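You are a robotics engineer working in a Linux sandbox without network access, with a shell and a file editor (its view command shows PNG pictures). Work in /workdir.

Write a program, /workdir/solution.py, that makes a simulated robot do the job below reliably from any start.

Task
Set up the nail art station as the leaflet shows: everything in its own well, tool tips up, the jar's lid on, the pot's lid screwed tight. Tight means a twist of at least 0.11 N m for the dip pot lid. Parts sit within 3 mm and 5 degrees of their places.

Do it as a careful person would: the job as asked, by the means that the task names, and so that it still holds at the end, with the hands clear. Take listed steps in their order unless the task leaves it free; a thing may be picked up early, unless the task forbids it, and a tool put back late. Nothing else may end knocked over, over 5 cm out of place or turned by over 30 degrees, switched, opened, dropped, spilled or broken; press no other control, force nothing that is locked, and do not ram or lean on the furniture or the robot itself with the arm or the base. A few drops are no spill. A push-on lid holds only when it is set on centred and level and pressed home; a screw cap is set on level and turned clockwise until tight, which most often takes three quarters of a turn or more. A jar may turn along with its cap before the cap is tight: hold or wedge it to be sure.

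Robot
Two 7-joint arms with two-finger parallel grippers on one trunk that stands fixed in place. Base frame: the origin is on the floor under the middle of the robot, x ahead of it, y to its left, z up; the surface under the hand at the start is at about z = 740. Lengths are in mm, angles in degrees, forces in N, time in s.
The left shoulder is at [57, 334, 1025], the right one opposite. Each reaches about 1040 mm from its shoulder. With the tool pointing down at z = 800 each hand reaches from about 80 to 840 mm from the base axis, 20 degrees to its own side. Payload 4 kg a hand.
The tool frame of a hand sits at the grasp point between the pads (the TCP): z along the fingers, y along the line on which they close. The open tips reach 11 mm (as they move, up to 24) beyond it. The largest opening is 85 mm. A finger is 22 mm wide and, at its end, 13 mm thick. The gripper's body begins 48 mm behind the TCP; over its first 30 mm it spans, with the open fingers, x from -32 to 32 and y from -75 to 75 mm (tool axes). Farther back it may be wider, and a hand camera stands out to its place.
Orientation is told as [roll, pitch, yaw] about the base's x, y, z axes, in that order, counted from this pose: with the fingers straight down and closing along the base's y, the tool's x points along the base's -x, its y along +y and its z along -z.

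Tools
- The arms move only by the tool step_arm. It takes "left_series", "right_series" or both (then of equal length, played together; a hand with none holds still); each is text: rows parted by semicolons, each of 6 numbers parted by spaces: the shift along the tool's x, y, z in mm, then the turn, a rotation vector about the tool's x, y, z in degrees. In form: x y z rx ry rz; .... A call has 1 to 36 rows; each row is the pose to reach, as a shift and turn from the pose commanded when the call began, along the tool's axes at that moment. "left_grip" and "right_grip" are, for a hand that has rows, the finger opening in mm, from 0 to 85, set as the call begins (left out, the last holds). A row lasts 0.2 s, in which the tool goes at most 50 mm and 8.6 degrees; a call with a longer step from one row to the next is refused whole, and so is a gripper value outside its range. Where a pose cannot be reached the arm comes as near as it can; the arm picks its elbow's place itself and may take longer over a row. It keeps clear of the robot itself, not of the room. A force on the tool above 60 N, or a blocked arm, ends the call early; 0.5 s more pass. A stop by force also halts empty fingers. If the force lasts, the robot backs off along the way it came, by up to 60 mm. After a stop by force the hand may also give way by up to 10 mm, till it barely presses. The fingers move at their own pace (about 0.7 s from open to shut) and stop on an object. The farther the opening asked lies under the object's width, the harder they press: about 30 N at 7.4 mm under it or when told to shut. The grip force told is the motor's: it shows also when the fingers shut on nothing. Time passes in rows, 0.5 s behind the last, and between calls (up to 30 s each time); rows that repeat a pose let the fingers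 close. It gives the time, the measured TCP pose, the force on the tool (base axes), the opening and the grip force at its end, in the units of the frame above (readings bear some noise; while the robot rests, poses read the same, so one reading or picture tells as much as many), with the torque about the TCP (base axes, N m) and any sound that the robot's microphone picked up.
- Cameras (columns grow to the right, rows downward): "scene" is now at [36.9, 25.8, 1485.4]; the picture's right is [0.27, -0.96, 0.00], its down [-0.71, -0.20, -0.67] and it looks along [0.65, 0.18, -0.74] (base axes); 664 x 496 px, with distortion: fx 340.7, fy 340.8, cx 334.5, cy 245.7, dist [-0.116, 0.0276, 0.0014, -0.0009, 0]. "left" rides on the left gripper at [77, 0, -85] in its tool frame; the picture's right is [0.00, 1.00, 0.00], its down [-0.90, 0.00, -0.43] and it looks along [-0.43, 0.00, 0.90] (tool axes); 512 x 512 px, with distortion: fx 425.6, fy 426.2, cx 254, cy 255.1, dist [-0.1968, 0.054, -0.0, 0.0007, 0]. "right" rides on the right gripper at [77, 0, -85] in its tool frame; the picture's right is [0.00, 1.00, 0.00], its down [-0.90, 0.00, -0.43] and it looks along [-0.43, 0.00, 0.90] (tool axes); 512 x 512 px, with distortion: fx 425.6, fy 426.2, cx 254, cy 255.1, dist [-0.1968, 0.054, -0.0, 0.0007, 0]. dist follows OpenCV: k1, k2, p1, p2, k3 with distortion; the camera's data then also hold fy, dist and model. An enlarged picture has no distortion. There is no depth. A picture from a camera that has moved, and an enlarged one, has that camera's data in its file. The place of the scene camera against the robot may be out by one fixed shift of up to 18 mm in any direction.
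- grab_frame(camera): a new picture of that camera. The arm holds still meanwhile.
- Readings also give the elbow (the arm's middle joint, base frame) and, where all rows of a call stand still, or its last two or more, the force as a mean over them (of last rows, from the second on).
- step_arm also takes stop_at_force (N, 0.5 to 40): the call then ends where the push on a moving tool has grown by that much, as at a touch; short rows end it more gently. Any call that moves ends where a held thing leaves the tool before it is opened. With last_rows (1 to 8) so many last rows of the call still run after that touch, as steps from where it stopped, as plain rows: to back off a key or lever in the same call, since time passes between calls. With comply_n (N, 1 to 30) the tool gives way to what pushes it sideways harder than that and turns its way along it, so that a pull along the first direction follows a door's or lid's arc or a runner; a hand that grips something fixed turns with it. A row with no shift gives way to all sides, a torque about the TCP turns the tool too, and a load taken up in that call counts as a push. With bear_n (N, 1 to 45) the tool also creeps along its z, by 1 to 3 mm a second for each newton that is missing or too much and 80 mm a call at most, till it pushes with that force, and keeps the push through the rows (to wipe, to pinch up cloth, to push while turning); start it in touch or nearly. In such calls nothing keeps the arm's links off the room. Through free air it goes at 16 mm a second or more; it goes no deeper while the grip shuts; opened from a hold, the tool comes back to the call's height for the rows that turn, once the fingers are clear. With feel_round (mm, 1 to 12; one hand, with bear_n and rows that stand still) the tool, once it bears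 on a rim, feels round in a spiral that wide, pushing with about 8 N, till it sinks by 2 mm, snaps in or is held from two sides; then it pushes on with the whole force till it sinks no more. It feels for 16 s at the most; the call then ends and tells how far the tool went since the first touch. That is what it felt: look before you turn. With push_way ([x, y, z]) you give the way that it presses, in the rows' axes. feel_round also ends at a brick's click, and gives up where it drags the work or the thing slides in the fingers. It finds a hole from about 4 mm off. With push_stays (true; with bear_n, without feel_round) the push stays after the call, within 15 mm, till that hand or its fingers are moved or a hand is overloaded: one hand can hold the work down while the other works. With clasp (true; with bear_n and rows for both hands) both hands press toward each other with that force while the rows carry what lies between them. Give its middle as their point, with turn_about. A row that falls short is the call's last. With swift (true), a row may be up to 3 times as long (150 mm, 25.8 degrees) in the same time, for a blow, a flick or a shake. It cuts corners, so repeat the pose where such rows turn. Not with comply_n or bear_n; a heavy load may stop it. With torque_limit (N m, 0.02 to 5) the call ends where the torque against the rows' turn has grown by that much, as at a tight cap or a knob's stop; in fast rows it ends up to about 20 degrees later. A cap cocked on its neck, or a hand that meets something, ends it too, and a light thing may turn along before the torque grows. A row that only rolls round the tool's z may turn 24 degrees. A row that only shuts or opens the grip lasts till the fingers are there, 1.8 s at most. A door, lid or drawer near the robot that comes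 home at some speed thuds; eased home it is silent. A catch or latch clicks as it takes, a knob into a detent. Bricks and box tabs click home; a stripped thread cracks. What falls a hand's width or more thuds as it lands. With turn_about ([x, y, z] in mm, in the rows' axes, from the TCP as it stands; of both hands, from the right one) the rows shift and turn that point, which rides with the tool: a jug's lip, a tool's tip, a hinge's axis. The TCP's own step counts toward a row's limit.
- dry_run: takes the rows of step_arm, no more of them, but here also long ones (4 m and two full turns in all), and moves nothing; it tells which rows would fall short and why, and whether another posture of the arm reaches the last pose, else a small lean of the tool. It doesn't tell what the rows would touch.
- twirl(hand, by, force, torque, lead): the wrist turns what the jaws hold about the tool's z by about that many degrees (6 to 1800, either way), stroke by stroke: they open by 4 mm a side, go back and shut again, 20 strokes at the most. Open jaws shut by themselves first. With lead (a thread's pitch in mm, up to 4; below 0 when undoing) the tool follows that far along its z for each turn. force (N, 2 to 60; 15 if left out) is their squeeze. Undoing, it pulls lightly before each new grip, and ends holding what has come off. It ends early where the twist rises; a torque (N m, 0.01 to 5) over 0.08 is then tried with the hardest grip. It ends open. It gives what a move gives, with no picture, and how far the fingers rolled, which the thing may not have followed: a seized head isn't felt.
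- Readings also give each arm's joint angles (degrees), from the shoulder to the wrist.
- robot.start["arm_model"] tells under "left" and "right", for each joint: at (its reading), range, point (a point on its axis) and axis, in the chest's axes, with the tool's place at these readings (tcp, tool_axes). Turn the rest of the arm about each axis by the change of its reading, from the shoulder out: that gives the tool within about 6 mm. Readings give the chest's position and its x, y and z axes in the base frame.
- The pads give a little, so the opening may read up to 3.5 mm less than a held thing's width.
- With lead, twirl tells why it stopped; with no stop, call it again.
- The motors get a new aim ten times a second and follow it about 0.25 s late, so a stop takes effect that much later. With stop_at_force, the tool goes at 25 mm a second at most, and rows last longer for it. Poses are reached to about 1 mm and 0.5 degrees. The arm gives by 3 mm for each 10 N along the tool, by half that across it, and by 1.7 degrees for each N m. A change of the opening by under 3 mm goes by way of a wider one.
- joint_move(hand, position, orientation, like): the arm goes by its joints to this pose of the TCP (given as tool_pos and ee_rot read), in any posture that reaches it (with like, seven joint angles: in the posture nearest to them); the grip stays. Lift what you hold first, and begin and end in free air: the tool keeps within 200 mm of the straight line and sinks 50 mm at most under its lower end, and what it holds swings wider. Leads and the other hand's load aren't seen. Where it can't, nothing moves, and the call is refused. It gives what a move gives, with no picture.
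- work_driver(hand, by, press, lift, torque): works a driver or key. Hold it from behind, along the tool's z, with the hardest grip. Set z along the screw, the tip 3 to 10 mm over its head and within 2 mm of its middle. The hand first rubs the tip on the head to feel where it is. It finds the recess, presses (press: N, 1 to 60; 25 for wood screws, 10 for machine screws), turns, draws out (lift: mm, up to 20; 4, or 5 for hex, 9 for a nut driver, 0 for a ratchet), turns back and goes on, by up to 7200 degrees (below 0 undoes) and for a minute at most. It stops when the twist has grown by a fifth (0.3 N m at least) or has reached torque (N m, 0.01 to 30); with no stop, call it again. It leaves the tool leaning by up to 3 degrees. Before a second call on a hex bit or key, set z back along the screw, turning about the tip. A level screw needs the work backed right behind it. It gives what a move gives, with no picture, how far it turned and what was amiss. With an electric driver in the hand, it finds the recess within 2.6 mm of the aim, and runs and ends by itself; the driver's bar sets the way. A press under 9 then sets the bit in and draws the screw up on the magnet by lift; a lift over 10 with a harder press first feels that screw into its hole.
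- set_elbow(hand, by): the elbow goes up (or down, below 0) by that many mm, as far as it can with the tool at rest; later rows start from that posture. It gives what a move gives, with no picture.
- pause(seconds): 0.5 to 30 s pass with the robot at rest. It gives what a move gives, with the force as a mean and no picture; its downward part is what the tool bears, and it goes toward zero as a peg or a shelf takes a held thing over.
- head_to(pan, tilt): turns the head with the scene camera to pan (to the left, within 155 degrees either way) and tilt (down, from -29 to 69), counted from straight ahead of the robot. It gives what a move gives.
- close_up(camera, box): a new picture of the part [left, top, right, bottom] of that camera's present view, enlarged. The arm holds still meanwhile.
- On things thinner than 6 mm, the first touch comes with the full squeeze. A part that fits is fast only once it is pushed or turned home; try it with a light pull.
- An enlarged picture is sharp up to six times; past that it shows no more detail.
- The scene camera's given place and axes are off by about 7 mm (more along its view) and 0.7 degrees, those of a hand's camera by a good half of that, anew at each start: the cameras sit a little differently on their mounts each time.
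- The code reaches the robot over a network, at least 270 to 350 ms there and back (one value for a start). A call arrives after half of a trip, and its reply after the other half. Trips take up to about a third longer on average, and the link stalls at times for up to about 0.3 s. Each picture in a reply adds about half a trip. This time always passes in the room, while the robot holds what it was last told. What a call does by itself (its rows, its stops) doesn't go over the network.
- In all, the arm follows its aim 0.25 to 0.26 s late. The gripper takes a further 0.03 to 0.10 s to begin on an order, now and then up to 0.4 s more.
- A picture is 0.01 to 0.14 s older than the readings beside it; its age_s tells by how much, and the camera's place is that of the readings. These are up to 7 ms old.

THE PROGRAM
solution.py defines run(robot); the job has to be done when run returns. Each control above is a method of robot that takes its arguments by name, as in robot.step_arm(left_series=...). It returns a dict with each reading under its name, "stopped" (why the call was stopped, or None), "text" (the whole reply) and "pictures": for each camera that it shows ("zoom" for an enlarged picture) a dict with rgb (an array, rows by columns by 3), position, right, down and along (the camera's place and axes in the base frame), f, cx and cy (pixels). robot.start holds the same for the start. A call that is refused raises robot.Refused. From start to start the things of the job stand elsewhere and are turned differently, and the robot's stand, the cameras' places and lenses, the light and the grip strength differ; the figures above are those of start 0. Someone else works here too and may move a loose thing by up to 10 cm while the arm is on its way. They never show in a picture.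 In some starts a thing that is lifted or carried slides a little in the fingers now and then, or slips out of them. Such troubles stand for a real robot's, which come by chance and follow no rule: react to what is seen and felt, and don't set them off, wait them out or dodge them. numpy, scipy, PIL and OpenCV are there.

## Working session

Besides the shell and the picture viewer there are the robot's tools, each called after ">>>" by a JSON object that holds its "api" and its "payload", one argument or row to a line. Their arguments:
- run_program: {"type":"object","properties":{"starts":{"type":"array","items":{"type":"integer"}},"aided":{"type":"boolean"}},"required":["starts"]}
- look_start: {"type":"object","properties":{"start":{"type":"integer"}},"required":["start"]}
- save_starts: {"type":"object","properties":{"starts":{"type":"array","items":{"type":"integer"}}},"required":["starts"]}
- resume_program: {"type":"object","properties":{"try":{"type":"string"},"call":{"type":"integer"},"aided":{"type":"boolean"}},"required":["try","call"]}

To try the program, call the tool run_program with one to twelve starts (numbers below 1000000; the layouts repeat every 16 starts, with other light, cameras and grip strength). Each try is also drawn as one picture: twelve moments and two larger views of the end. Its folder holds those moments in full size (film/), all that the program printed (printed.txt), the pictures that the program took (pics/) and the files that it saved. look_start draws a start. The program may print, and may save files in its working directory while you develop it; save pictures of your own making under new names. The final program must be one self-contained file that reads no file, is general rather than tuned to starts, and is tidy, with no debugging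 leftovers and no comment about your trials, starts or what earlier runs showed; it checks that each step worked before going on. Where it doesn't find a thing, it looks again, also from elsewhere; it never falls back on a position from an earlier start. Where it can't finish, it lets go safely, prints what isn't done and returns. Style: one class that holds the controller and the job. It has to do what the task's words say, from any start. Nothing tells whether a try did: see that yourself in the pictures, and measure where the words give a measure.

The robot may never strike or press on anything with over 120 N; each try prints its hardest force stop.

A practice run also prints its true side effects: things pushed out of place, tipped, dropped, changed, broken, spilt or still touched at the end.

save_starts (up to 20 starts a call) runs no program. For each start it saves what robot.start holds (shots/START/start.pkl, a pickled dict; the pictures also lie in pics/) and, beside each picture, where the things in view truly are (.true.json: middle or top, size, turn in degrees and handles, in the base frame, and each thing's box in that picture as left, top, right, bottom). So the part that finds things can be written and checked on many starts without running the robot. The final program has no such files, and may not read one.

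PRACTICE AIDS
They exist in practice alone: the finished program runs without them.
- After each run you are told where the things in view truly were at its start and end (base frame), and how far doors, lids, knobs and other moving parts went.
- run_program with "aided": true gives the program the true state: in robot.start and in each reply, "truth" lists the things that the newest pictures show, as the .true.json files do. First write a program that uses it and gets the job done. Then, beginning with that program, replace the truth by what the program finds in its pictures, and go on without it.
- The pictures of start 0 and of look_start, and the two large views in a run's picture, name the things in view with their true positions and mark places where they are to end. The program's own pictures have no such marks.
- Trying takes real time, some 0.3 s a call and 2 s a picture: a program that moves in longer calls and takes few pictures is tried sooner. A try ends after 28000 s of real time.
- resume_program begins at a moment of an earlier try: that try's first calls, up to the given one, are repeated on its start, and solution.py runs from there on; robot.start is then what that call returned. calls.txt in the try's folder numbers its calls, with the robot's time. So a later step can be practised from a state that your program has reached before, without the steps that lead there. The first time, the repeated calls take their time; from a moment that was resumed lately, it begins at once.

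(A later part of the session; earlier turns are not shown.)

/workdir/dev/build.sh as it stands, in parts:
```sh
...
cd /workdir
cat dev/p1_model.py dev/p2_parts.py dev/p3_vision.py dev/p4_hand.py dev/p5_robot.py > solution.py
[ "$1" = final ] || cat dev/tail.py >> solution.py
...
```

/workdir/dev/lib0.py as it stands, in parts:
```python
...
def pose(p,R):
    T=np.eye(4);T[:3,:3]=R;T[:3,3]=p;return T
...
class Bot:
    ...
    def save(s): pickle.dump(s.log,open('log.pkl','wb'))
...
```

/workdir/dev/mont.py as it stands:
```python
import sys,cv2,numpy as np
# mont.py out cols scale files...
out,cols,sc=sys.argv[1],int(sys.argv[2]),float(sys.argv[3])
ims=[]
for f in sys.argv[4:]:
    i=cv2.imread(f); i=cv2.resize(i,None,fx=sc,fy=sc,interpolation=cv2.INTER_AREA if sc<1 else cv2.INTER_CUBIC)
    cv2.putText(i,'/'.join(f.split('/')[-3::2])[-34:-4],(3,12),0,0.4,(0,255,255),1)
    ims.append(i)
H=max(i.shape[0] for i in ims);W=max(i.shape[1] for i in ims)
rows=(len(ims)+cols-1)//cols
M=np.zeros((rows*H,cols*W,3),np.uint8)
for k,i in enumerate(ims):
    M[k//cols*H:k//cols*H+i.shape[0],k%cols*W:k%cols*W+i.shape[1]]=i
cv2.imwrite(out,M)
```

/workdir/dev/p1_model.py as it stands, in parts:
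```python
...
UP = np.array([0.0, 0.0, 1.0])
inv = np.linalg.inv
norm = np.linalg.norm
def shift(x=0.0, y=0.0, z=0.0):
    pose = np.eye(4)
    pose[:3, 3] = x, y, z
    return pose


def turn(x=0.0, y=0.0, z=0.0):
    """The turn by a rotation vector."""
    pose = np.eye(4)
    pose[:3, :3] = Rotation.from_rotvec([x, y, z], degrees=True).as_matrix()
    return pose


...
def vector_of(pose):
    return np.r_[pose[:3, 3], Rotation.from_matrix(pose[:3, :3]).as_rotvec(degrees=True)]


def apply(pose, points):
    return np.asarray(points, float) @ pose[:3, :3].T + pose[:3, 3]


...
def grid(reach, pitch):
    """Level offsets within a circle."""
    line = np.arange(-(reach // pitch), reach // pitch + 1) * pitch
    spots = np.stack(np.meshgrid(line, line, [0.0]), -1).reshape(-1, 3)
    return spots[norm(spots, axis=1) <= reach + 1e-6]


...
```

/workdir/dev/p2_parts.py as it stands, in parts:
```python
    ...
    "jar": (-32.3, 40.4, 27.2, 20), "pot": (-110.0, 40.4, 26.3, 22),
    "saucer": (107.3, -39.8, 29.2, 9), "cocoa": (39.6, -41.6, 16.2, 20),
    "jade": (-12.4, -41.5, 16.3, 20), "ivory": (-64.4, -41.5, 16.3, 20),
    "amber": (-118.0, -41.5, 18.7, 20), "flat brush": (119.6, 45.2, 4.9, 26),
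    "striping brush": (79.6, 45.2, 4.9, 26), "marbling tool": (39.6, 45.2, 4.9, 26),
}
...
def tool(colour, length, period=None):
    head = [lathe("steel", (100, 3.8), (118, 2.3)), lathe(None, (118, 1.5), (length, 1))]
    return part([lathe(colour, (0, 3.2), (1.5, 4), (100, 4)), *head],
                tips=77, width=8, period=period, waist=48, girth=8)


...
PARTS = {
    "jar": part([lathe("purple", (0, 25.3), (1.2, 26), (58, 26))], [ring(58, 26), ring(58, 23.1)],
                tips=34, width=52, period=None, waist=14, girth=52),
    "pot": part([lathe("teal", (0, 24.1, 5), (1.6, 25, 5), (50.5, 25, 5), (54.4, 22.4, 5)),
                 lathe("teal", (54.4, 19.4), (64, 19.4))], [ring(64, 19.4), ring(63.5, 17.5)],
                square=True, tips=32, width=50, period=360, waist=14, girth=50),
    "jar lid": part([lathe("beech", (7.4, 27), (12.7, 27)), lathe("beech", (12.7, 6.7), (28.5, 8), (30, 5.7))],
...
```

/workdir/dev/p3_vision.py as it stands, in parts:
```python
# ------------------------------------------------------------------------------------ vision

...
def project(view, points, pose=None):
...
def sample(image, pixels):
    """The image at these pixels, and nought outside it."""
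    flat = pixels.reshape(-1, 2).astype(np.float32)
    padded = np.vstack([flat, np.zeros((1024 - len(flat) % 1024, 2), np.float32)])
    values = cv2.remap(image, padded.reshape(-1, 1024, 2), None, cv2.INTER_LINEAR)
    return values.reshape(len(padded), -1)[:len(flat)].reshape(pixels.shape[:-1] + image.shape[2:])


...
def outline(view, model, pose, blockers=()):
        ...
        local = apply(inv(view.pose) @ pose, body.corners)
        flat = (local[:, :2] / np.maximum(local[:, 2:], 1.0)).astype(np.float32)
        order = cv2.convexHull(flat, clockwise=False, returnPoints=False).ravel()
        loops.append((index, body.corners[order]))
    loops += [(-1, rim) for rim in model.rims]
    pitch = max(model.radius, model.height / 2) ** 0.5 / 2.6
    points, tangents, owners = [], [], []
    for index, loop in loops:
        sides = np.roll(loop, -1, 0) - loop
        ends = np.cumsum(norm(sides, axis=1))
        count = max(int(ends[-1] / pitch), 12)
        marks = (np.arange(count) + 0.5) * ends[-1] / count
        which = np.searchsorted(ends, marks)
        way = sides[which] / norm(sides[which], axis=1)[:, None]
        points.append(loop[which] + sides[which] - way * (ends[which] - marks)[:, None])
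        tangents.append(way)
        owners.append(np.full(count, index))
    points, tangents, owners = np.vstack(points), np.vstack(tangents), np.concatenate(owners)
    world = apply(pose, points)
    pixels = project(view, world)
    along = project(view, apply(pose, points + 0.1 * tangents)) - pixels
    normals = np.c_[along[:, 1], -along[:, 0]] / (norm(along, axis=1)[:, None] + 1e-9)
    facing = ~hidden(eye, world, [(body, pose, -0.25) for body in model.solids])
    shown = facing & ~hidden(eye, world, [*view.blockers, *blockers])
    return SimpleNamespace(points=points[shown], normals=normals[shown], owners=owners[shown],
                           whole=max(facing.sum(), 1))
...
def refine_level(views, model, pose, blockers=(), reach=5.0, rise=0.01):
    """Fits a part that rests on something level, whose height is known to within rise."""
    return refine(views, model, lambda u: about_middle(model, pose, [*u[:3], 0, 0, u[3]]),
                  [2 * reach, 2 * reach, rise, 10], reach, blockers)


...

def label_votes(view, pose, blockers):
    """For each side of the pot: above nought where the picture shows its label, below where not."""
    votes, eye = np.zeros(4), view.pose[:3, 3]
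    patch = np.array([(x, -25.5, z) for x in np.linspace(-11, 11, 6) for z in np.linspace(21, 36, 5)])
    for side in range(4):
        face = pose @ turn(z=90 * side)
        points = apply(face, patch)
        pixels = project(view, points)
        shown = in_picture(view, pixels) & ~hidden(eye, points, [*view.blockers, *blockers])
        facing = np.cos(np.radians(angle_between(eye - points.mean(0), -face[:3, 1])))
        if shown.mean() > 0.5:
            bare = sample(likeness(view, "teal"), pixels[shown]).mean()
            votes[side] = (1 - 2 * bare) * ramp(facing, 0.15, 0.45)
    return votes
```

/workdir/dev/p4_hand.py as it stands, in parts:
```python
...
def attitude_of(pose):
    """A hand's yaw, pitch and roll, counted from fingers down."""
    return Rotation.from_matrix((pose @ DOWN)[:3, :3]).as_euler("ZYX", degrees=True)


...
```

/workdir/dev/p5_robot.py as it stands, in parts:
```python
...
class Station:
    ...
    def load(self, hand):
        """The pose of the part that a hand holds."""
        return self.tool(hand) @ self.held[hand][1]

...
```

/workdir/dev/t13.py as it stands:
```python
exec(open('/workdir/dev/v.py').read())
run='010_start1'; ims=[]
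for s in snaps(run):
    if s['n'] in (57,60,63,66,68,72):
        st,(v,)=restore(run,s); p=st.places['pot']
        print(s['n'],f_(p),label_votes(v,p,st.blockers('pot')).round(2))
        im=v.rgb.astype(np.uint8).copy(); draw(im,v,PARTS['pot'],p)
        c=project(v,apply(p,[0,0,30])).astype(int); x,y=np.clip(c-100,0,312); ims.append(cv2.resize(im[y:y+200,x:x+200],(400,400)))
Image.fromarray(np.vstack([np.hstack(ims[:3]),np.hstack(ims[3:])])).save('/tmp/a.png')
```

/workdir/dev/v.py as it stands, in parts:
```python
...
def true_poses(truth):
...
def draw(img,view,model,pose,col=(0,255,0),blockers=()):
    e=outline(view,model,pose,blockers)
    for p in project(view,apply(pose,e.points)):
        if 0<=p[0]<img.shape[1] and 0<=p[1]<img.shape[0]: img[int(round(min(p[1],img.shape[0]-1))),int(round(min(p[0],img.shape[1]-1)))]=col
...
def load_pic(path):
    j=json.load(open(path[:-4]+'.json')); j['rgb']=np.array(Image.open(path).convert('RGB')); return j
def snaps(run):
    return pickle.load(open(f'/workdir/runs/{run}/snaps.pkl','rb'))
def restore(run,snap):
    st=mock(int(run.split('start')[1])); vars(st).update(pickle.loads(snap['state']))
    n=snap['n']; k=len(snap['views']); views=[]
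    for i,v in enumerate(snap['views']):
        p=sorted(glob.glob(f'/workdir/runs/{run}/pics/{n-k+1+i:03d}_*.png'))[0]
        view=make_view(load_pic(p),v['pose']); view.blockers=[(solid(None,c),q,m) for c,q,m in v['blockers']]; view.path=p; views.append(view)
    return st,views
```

```bash
cd /workdir; python3 - <<'EOF'
s=open('dev/v.py').read()
s=s.replace("""    return pickle.load(open(f'/workdir/runs/{run}/snaps.pkl','rb'))""","""    all_=pickle.load(open(f'/workdir/runs/{run}/snaps.pkl','rb'))
    files=sorted((f for f in glob.glob(f'/workdir/runs/{run}/pics/*.png') if not f.split('/')[-1].startswith('000')),key=lambda f:int(f.split('/')[-1].split('_')[0]))
    k=len(files)-sum(len(s['views']) for s in all_)
    for s in all_:
        for v in s['views']: v['path']=files[k]; k+=1
    return all_""")
s=s.replace("""p=sorted(glob.glob(f'/workdir/runs/{run}/pics/{n-k+1+i:03d}_*.png'))[0]""","p=v['path']")
open('dev/v.py','w').write(s)
EOF
python3 dev/t13.py
```

```text
57 [626.6, 231.7, 740.0]@42.5 [-0.   -0.32 -0.    0.  ]
60 [626.1, 231.0, 740.0]@42.5 [-0.  0. -0. -1.]
63 [626.4, 231.3, 740.0]@41.9 [ 0.  -0.   0.2 -0. ]
66 [626.4, 230.4, 740.0]@43.1 [ 0.2 -0.   0.  -0. ]
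68 [626.5, 231.6, 740.0]@41.9 [-0. -1. -0.  0.]
72 [625.5, 230.5, 740.0]@-137.5 [-0.    0.   -0.   -0.58]
```

View /tmp/a.png

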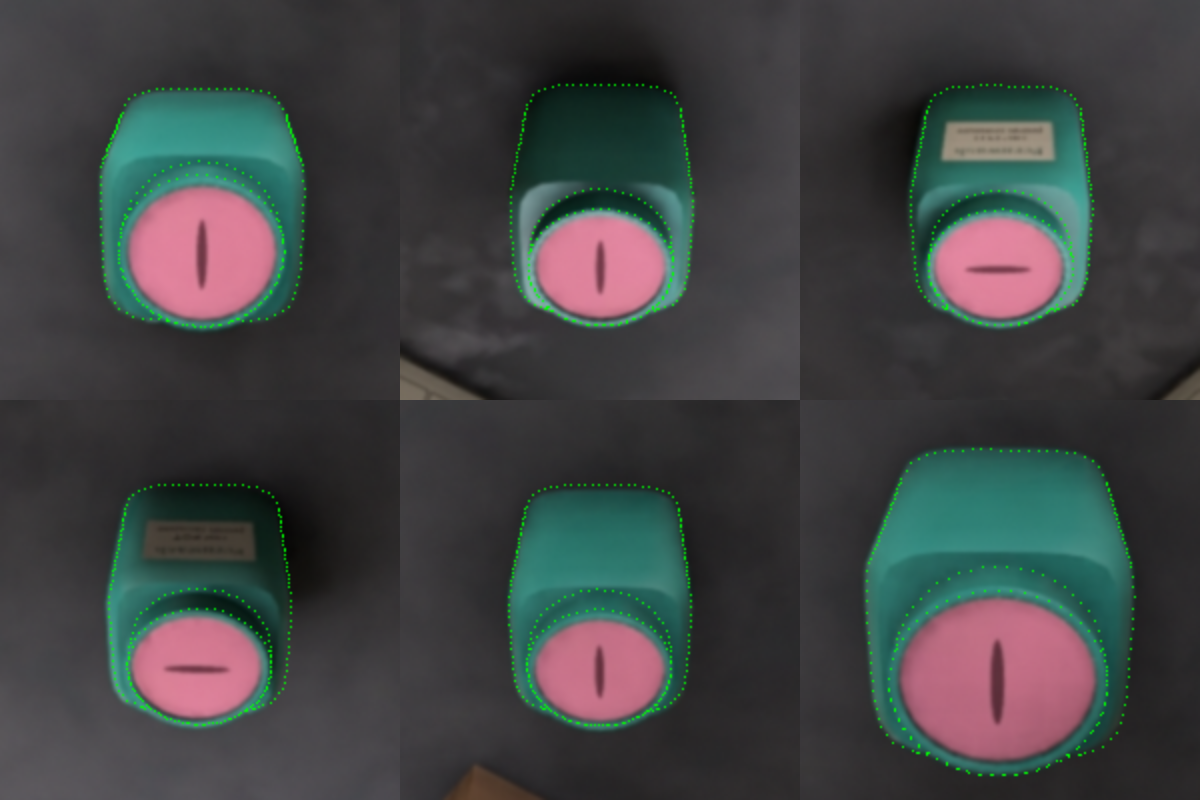

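```bash
cd /workdir; cat > dev/t13.py <<'EOF'
exec(open('/workdir/dev/v.py').read())
run='010_start1'; ims=[]
for s in snaps(run):
    if s['n'] in (63,66):
        st,(v,)=restore(run,s); p=st.places['pot']@turn(z=180*(s['n']==63))
        xs,zs=np.meshgrid(np.linspace(-25,25,500),np.linspace(55,0,550))
        pts=np.stack([xs,0*xs-25,zs],-1)
        raw=load_pic(v.path)['rgb'].astype(np.float32)
        im=sample(raw,project(v,apply(p,pts))); im=np.clip(im/im.max()*255,0,255); ims.append(im.astype(np.uint8))
Image.fromarray(np.hstack(ims)).save('/tmp/a.png')
EOF
python3 dev/t13.py; ls runs/00[2-7]*/ | head -80; ls /workdir/*.png /workdir/dev/*.png /tmp/*.png 2>/dev/null | head -50
```

```text
runs/002_start1/:
pics

runs/003_start1/:
calls.txt
film
film.png
pics
printed.txt
solution.py

runs/004_start1/:
calls.txt
film
film.png
log.pkl
pics
printed.txt
solution.py

runs/005_start1/:
calls.txt
film
film.png
log.pkl
pics
printed.txt
solution.py

runs/006_start1/:
calls.txt
film
film.png
pics
printed.txt
solution.py

runs/007_start1/:
calls.txt
film
film.png
log.pkl
pics
printed.txt
solution.py
/tmp/a.png
/workdir/dev/a.png
/workdir/dev/b.png
/workdir/dev/m0.png
/workdir/dev/m1.png
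/workdir/dev/m2.png
/workdir/dev/m3.png
```

View /tmp/a.png

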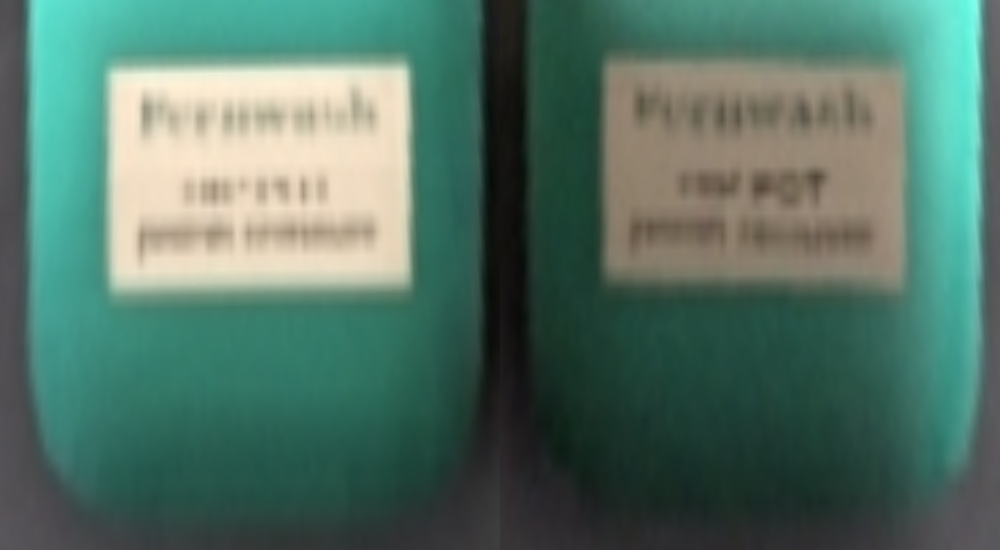

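```bash
cd /workdir; for r in 003 005 006; do ls runs/${r}_start1/pics/*.png | xargs -n1 basename | tr '\n' ' '; echo; done; python3 dev/mont.py /tmp/a.png 4 0.45 runs/003_start1/pics/*.png
```

```text
000_left.png 000_right.png 000_scene.png 002_scene.png 003_zoom.png 004_zoom.png 005_zoom.png 006_zoom.png 007_zoom.png 008_zoom.png 009_zoom.png 010_zoom.png 
000_left.png 000_right.png 000_scene.png 002_zoom.png 004_zoom.png 007_zoom.png 009_zoom.png 012_zoom.png 014_zoom.png 016_zoom.png 019_zoom.png 021_zoom.png 025_zoom.png 028_zoom.png 030_zoom.png 033_zoom.png 035_zoom.png 038_zoom.png 040_zoom.png 044_left.png 046_left.png 048_left.png 050_left.png 053_left.png 055_left.png 057_left.png 059_left.png 062_left.png 064_left.png 066_left.png 069_left.png 071_left.png 073_left.png 
000_left.png 000_right.png 000_scene.png 
```

View /tmp/a.png

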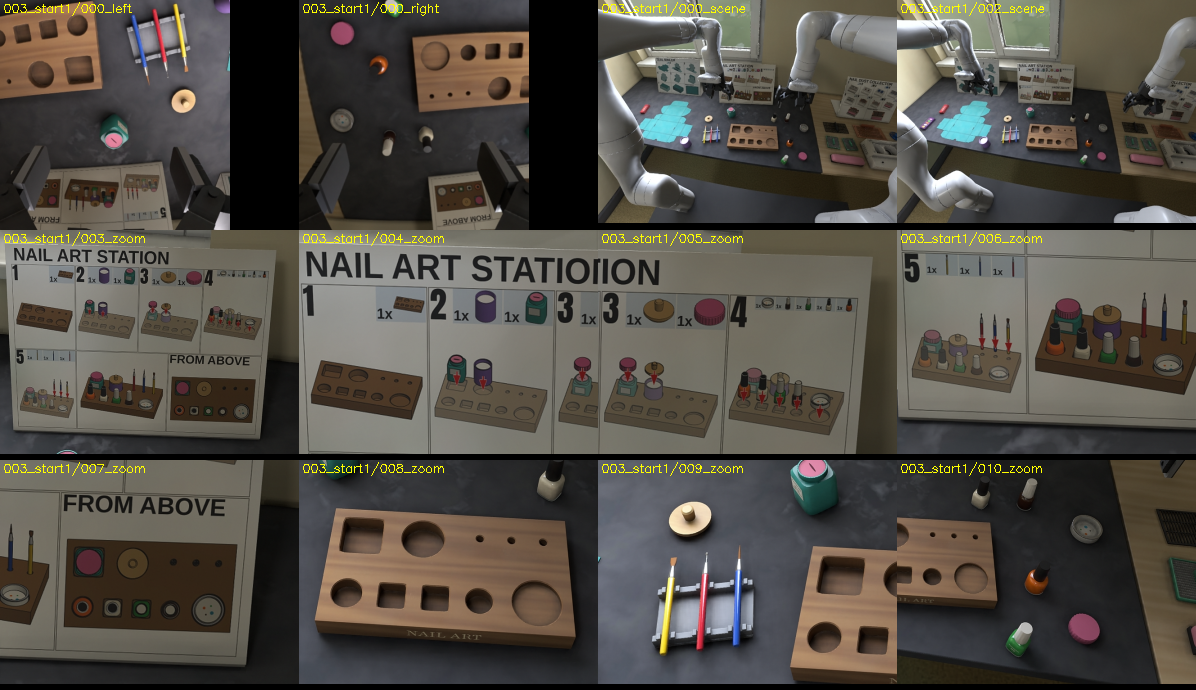

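```bash
cd /workdir; python3 - <<'EOF'
import cv2,numpy as np
a=cv2.imread('runs/003_start1/pics/006_zoom.png'); b=cv2.imread('runs/003_start1/pics/007_zoom.png')
print(a.shape)
a=a[130:400,290:664]; b=b[160:420,100:560]
a=cv2.resize(a,(1200,866),interpolation=cv2.INTER_CUBIC); b=cv2.resize(b,(1200,678),interpolation=cv2.INTER_CUBIC)
cv2.imwrite('/tmp/a.png',np.clip(np.vstack([a,b])*1.9,0,255).astype(np.uint8))
EOF
```

```text
(498, 664, 3)
```

View /tmp/a.png

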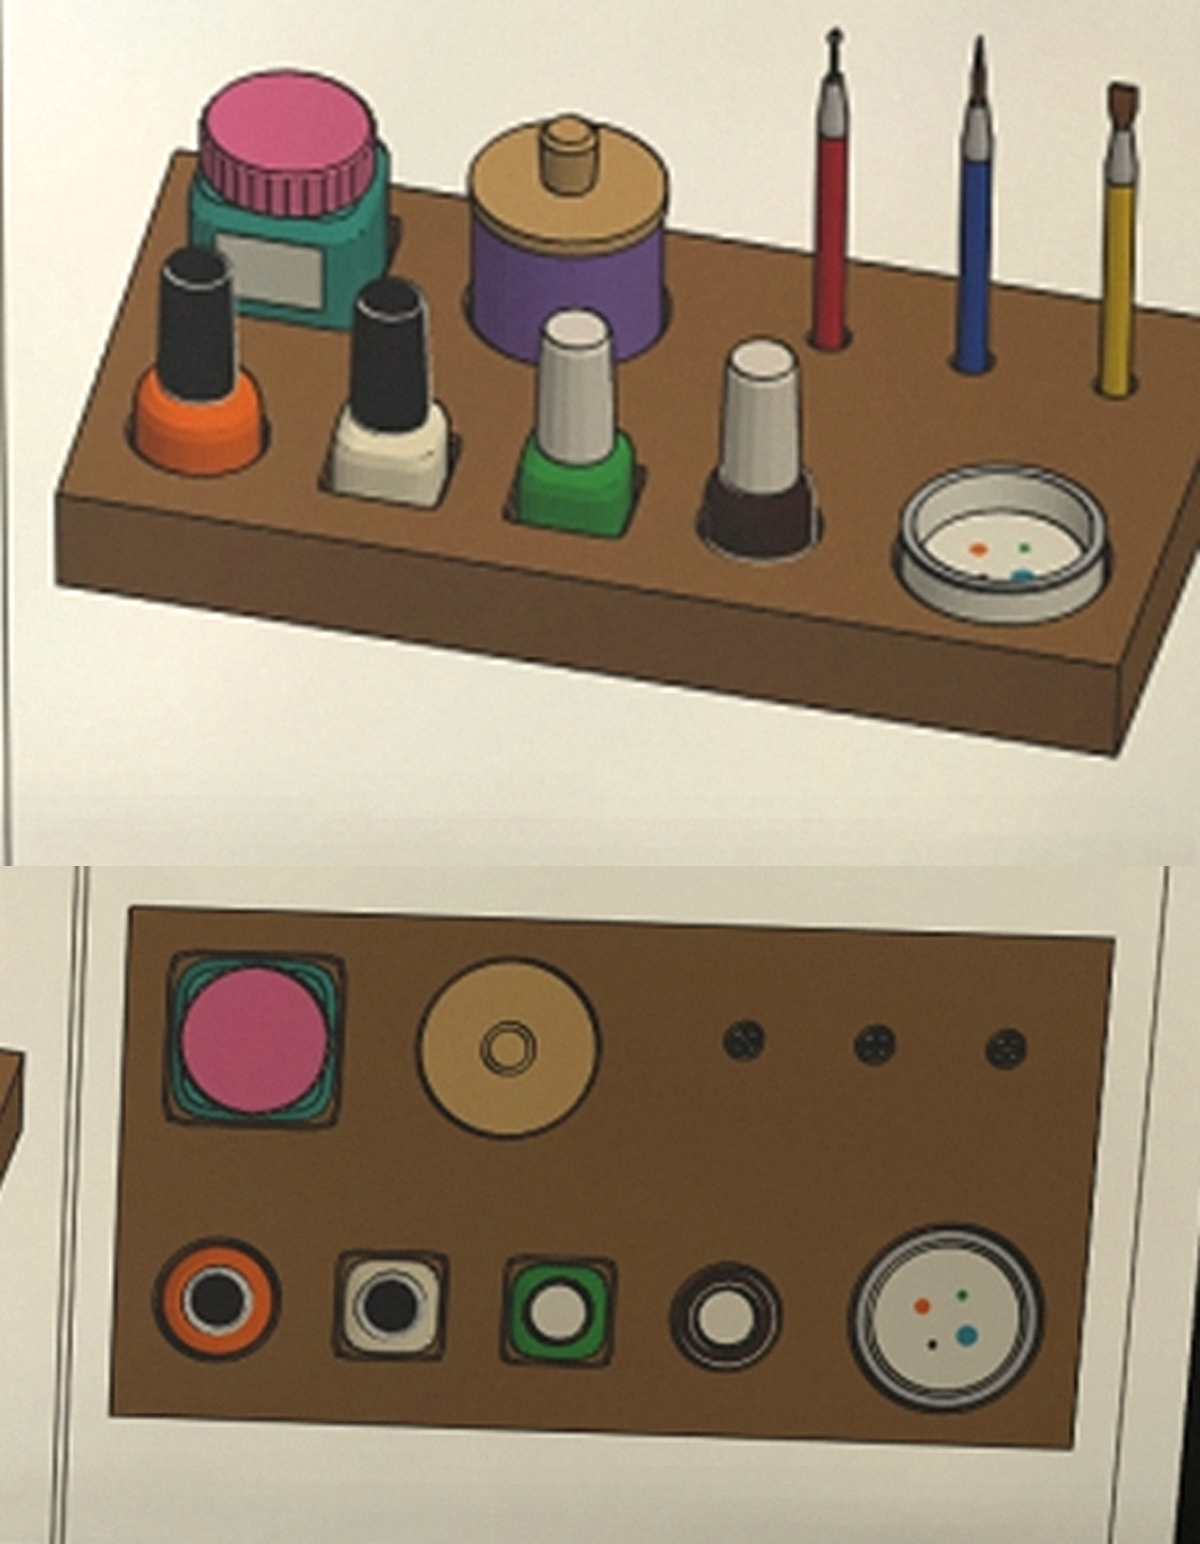

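```bash
cd /workdir
python3 - <<'EOF'
import re
p='dev/p2_parts.py'; s=open(p).read()
s=s.replace('''    "saucer": (107.3, -39.8, 29.2, 9), "cocoa": (39.6, -41.6, 16.2, 20),
    "jade": (-12.4, -41.5, 16.3, 20), "ivory": (-64.4, -41.5, 16.3, 20),
    "amber": (-118.0, -41.5, 18.7, 20), "flat brush": (119.6, 45.2, 4.9, 26),
    "striping brush": (79.6, 45.2, 4.9, 26), "marbling tool": (39.6, 45.2, 4.9, 26),''','''    "saucer": (107.3, -39.8, 29.2, 7), "cocoa": (39.6, -41.6, 16.2, 18),
    "jade": (-12.4, -41.5, 16.3, 18), "ivory": (-64.4, -41.5, 16.3, 18),
    "amber": (-118.0, -41.5, 18.7, 18), "flat brush": (119.6, 45.2, 4.9, 27.5),
    "striping brush": (79.6, 45.2, 4.9, 27.5), "marbling tool": (39.6, 45.2, 4.9, 27.5),''')
s=s.replace("tips=32, width=50, period=360","tips=32, width=50, period=180")
open(p,'w').write(s)
p='dev/p3_vision.py'; s=open(p).read()
a=s.index('def label_votes'); b=s.index('# ------',a) if '# ------' in s[a:] else len(s)
s=s[:a]+'''def slit_turn(view, pose):
    """By how much (0 or 90) the slit in the pot's sponge, which runs along its labels, is turned, or None."""
    sponge = grid(11, 0.5) + [0, 0, 63]
    red = sample(view.rgb, project(view, apply(pose, sponge)))[:, 0]
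    along, across, _ = sponge[np.argsort(red)[:60]].var(0)
    return 0 if along > 4 * across else 90 if across > 4 * along else None


'''+s[b:]
s=s.replace('''        sides = np.roll(loop, -1, 0) - loop
        ends = np.cumsum(norm(sides, axis=1))
        count = max(int(ends[-1] / pitch), 12)
        marks = (np.arange(count) + 0.5) * ends[-1] / count
        which = np.searchsorted(ends, marks)
        way = sides[which] / norm(sides[which], axis=1)[:, None]
        points.append(loop[which] + sides[which] - way * (ends[which] - marks)[:, None])
        tangents.append(way)
        owners.append(np.full(count, index))
''','''        sides = np.roll(loop, -1, 0) - loop
        shares = np.maximum(norm(sides, axis=1) / pitch, 0.6)
        ends = np.cumsum(shares)
        marks = np.arange(0.5, ends[-1])
        which = np.searchsorted(ends, marks)
        points.append(loop[which] + sides[which] * (1 - (ends[which] - marks) / shares[which])[:, None])
        tangents.append(sides[which] / norm(sides[which], axis=1)[:, None])
        owners.append(np.full(len(marks), index))
''')
open(p,'w').write(s)
EOF
cat > dev/t13.py <<'EOF'
exec(open('/workdir/dev/v.py').read())
run='010_start1'; ims=[]
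for s in snaps(run):
    if s['n'] in (57,60,63,66,68,72,75):
        st,(v,)=restore(run,s); print(slit_turn(v,st.places['pot']),end=' ')
    if s['n'] in (273,288,331,343,394,410):
        st,(v,)=restore(run,s); h=list(st.held)[0]; n=st.held[h][0]; t=s['truth'][n]; m=PARTS[n]
        p=st.load(h); c=apply(p,[0,0,t['size'][2]/2]); p=shift(*(t['centre']-c))@p
        print(s['n'],n,t,vector_of(inv(st.tool(h))@p).round(1),attitude_of(st.tool(h)).round(1))
        im=load_pic(v.path)['rgb'].copy(); draw(im,v,m,p); ims.append(cv2.resize(im[:,156:356],(400,1024),interpolation=cv2.INTER_NEAREST))
Image.fromarray(np.hstack(ims)).save('/tmp/a.png')
EOF
python3 dev/t13.py; python3 - <<'EOF'
import pickle
m=pickle.load(open('/workdir/runs/010_start1/moves.pkl','rb'))
for x in m:
    if x[1]=='twirl': print({k:v for k,v in x[4].items() if k!='text'}); print(x[4]['text'][-300:])
EOF
```

```text
0 0 0 0 0 0 0 273 flat brush {'name': 'flat brush', 'centre': [450.0, 49.0, 968.0], 'size': [8.0, 8.0, 131.0], 'yaw': -180.0, 'tilt': 45, 'foot_top_z': [919.0, 1017.0]} [-48.1   0.4  12.2 -69.1  69.6 -69.6] [90.2 44.8 -0.1]
288 flat brush {'name': 'flat brush', 'centre': [508.0, -66.0, 890.0], 'size': [8.0, 8.0, 131.0], 'yaw': -85.0, 'tilt': 0, 'foot_top_z': [825.0, 956.0]} [  -5.4    0.7   99.9  126.9 -126.9   -0. ] [-174.8   -0.6   -0.2]
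331 striping brush {'name': 'striping brush', 'centre': [449.0, 45.0, 974.0], 'size': [8.0, 8.0, 140.0], 'yaw': 179.0, 'tilt': 45, 'foot_top_z': [922.0, 1026.0]} [-44.2  -0.2  11.4 -69.5  69.1 -69.5] [90.1 44.9  0.2]
343 striping brush {'name': 'striping brush', 'centre': [509.0, -29.0, 895.0], 'size': [8.0, 8.0, 140.0], 'yaw': -10.0, 'tilt': 0, 'foot_top_z': [825.0, 965.0]} [  -5.7   -0.5   99.  -127.   127.2   -0.3] [-100.     0.3    0.3]
394 marbling tool {'name': 'marbling tool', 'centre': [450.0, 46.0, 968.0], 'size': [8.0, 8.0, 134.0], 'yaw': 179.0, 'tilt': 45, 'foot_top_z': [918.0, 1018.0]} [-47.    0.5  13.5 -68.9  69.5 -69.4] [90.  44.8 -0.1]
410 marbling tool {'name': 'marbling tool', 'centre': [504.0, 13.0, 892.0], 'size': [8.0, 8.0, 134.0], 'yaw': -56.0, 'tilt': 0, 'foot_top_z': [825.0, 960.0]} [  -2.9   -0.2  100.7  126.5 -127.6    0.3] [-145.4   -0.2    0. ]
{'stopped': 'the twist at the wrist rose to the torque asked for', 't': 300.5, 'left_tool_pos': [489.1, 164.8, 834.3], 'left_ee_rot': [-0.6, -0.4, 25.0], 'left_contact_force': [-0.6, 0.1, 0.3], 'left_mean force': [0.21, -0.2, -0.16], 'left_moment': [0.04, 0.0, 0.03], 'left_width': 68.6, 'left_grasp_force': 0.0, 'left_joint angles': [-7.2, 43.5, -44.8, 100.6, 38.3, 51.6, 100.6], 'left_elbow': [342.8, 374.3, 1332.8], 'right_tool_pos': [381.8, -539.3, 1060.7], 'right_ee_rot': [0.4, 0.2, -179.9], 'right_contact_force': [-0.3, 0.0, -0.8], 'right_mean force': [-0.14, 0.01, -0.12], 'right_moment': [-0.01, -0.01, -0.01], 'right_width': 85.2, 'right_grasp_force': 0.0, 'right_joint angles': [-12.6, 10.4, 24.9, 93.0, -4.3, 77.2, 38.2], 'right_elbow': [130.7, -354.6, 1437.5], 'chest position': [-0.1, -0.0, 1024.9], 'chest axes': [[1.0, 0.0, 0.0], [0.0, 1.0, 0.0], [0.0, 0.0, 1.0]], 'head pan, tilt': [3.1, 55.0], 'fingers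 rolled': 532.0, 'strokes': 5}
2.6, 10.4, 24.9, 93.0, -4.3, 77.2, 38.2]
right_elbow: [130.7, -354.6, 1437.5]
chest position: [-0.1, -0.0, 1024.9]
chest axes: [[1.0, 0.0, 0.0], [0.0, 1.0, 0.0], [0.0, 0.0, 1.0]]
head pan, tilt: [3.1, 55.0]
fingers rolled: 532.0
strokes: 5
stopped: the twist at the wrist rose to the torque asked for
```

View /tmp/a.png

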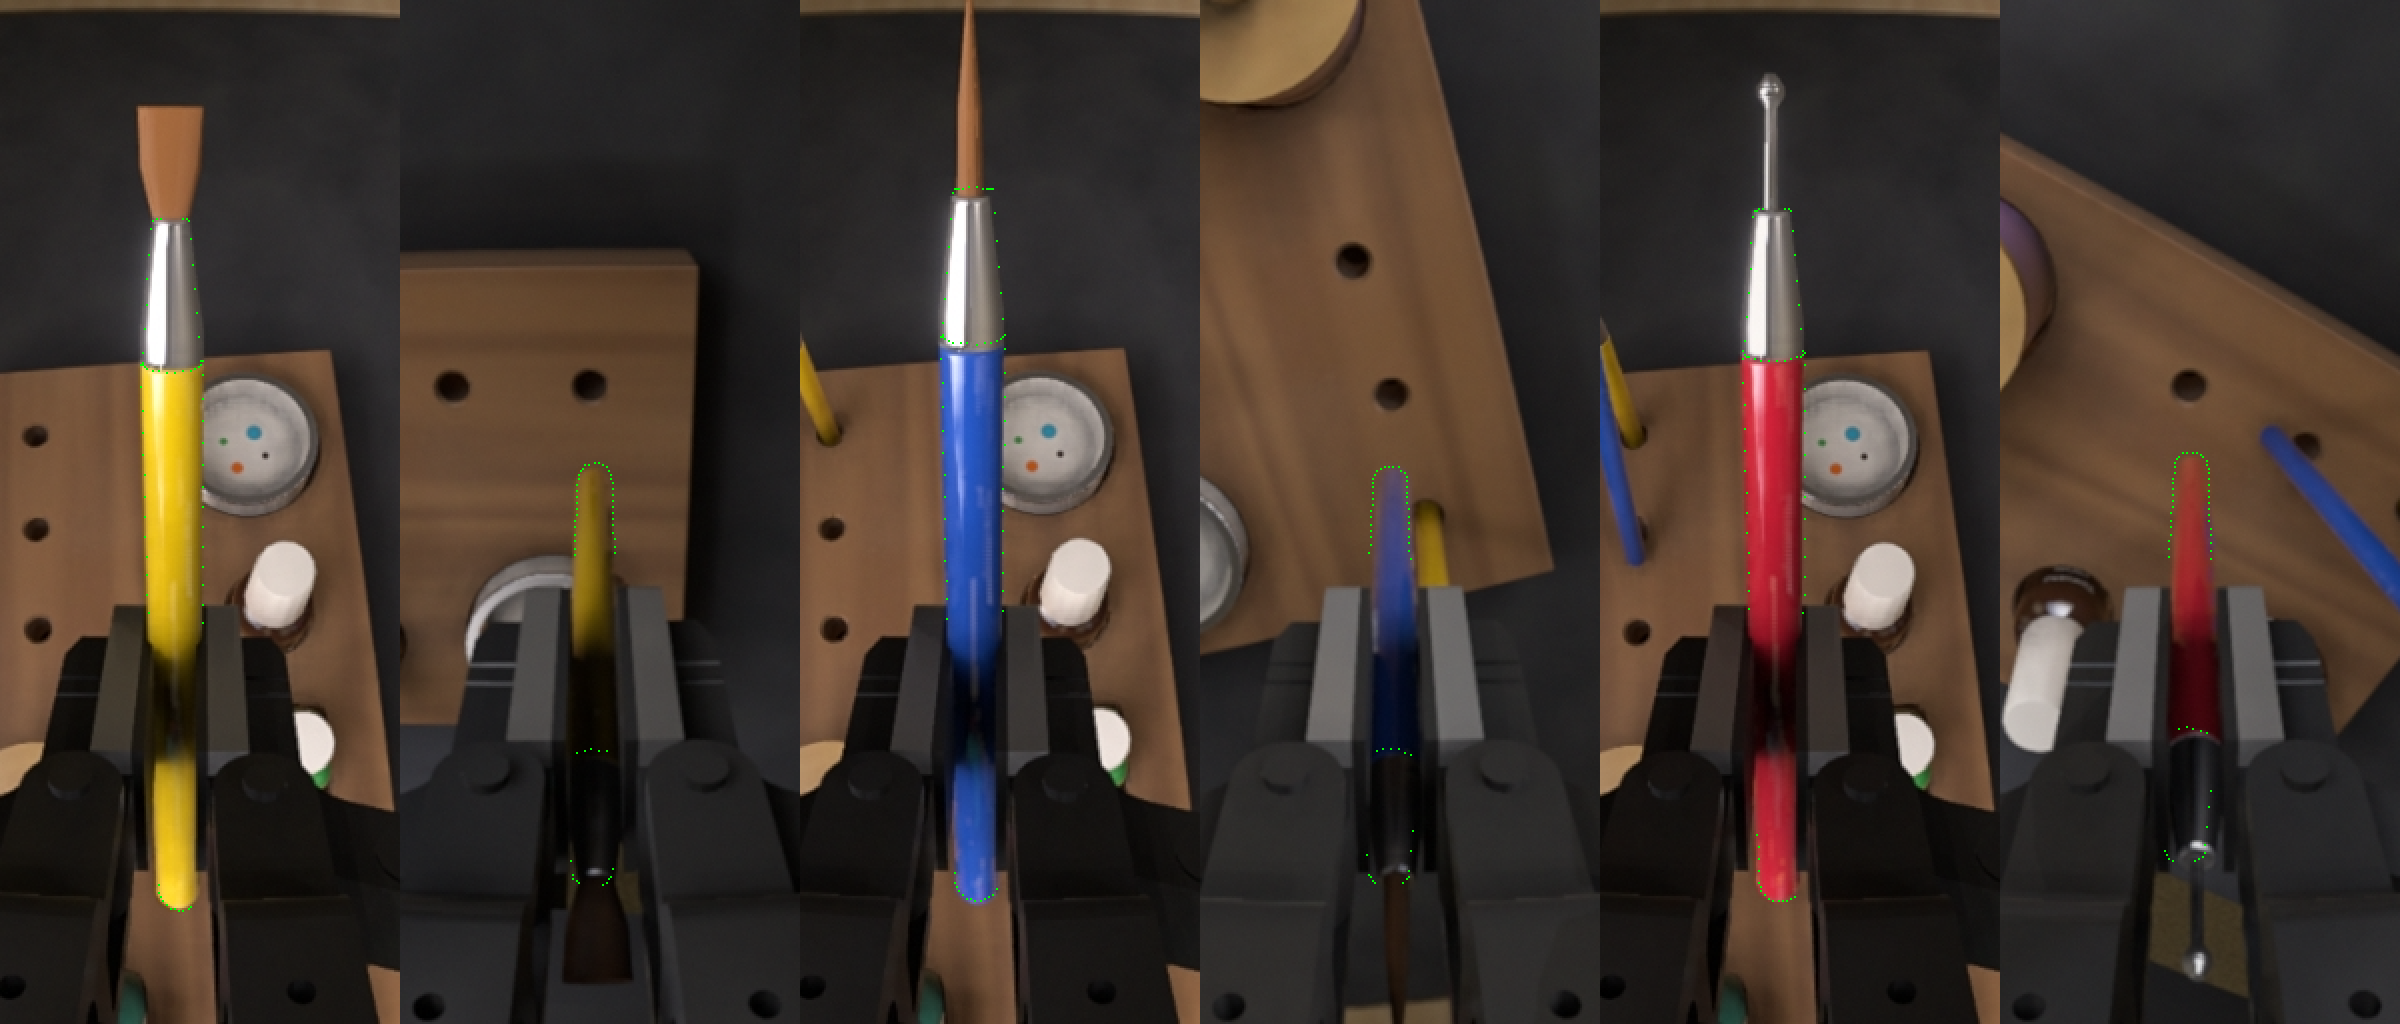

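```bash
cd /workdir; cat > dev/t13.py <<'EOF'
exec(open('/workdir/dev/v.py').read())
run='010_start1'; ims=[]
for s in snaps(run):
    if s['n'] in (263,266,321,324,383,387,317):
        st,(v,)=restore(run,s); n={263:'flat brush',266:'flat brush',321:'striping brush',324:'striping brush',317:'flat brush'}.get(s['n'],'marbling tool'); t=s['truth'][n]; m=PARTS[n]
        p=true_poses([t])[n]
        if s['n']!=317: p=p@turn(z=90)
        fit=refine_level([v],m,p); p=fit.pose
        eye=apply(inv(p),v.pose[:3,3]); a=np.cross([0,0,1],eye); a/=norm(a)
        zs,ys=np.meshgrid(np.arange(-5,125,0.1),np.arange(-8,8,0.1))
        pts=zs[...,None]*UP+ys[...,None]*a
        raw=load_pic(v.path)['rgb'].astype(np.float32)
        im=sample(raw,project(v,apply(p,pts))); im=np.clip(im/np.percentile(im,98)*255,0,255).astype(np.uint8)
        im[[40,120],::10]=(0,255,0); im[:,50::100][::8]=(0,255,0); ims.append(im)
Image.fromarray(np.vstack(ims)).save('/tmp/a.png')
EOF
python3 dev/t13.py
```

```text
(no output)
```

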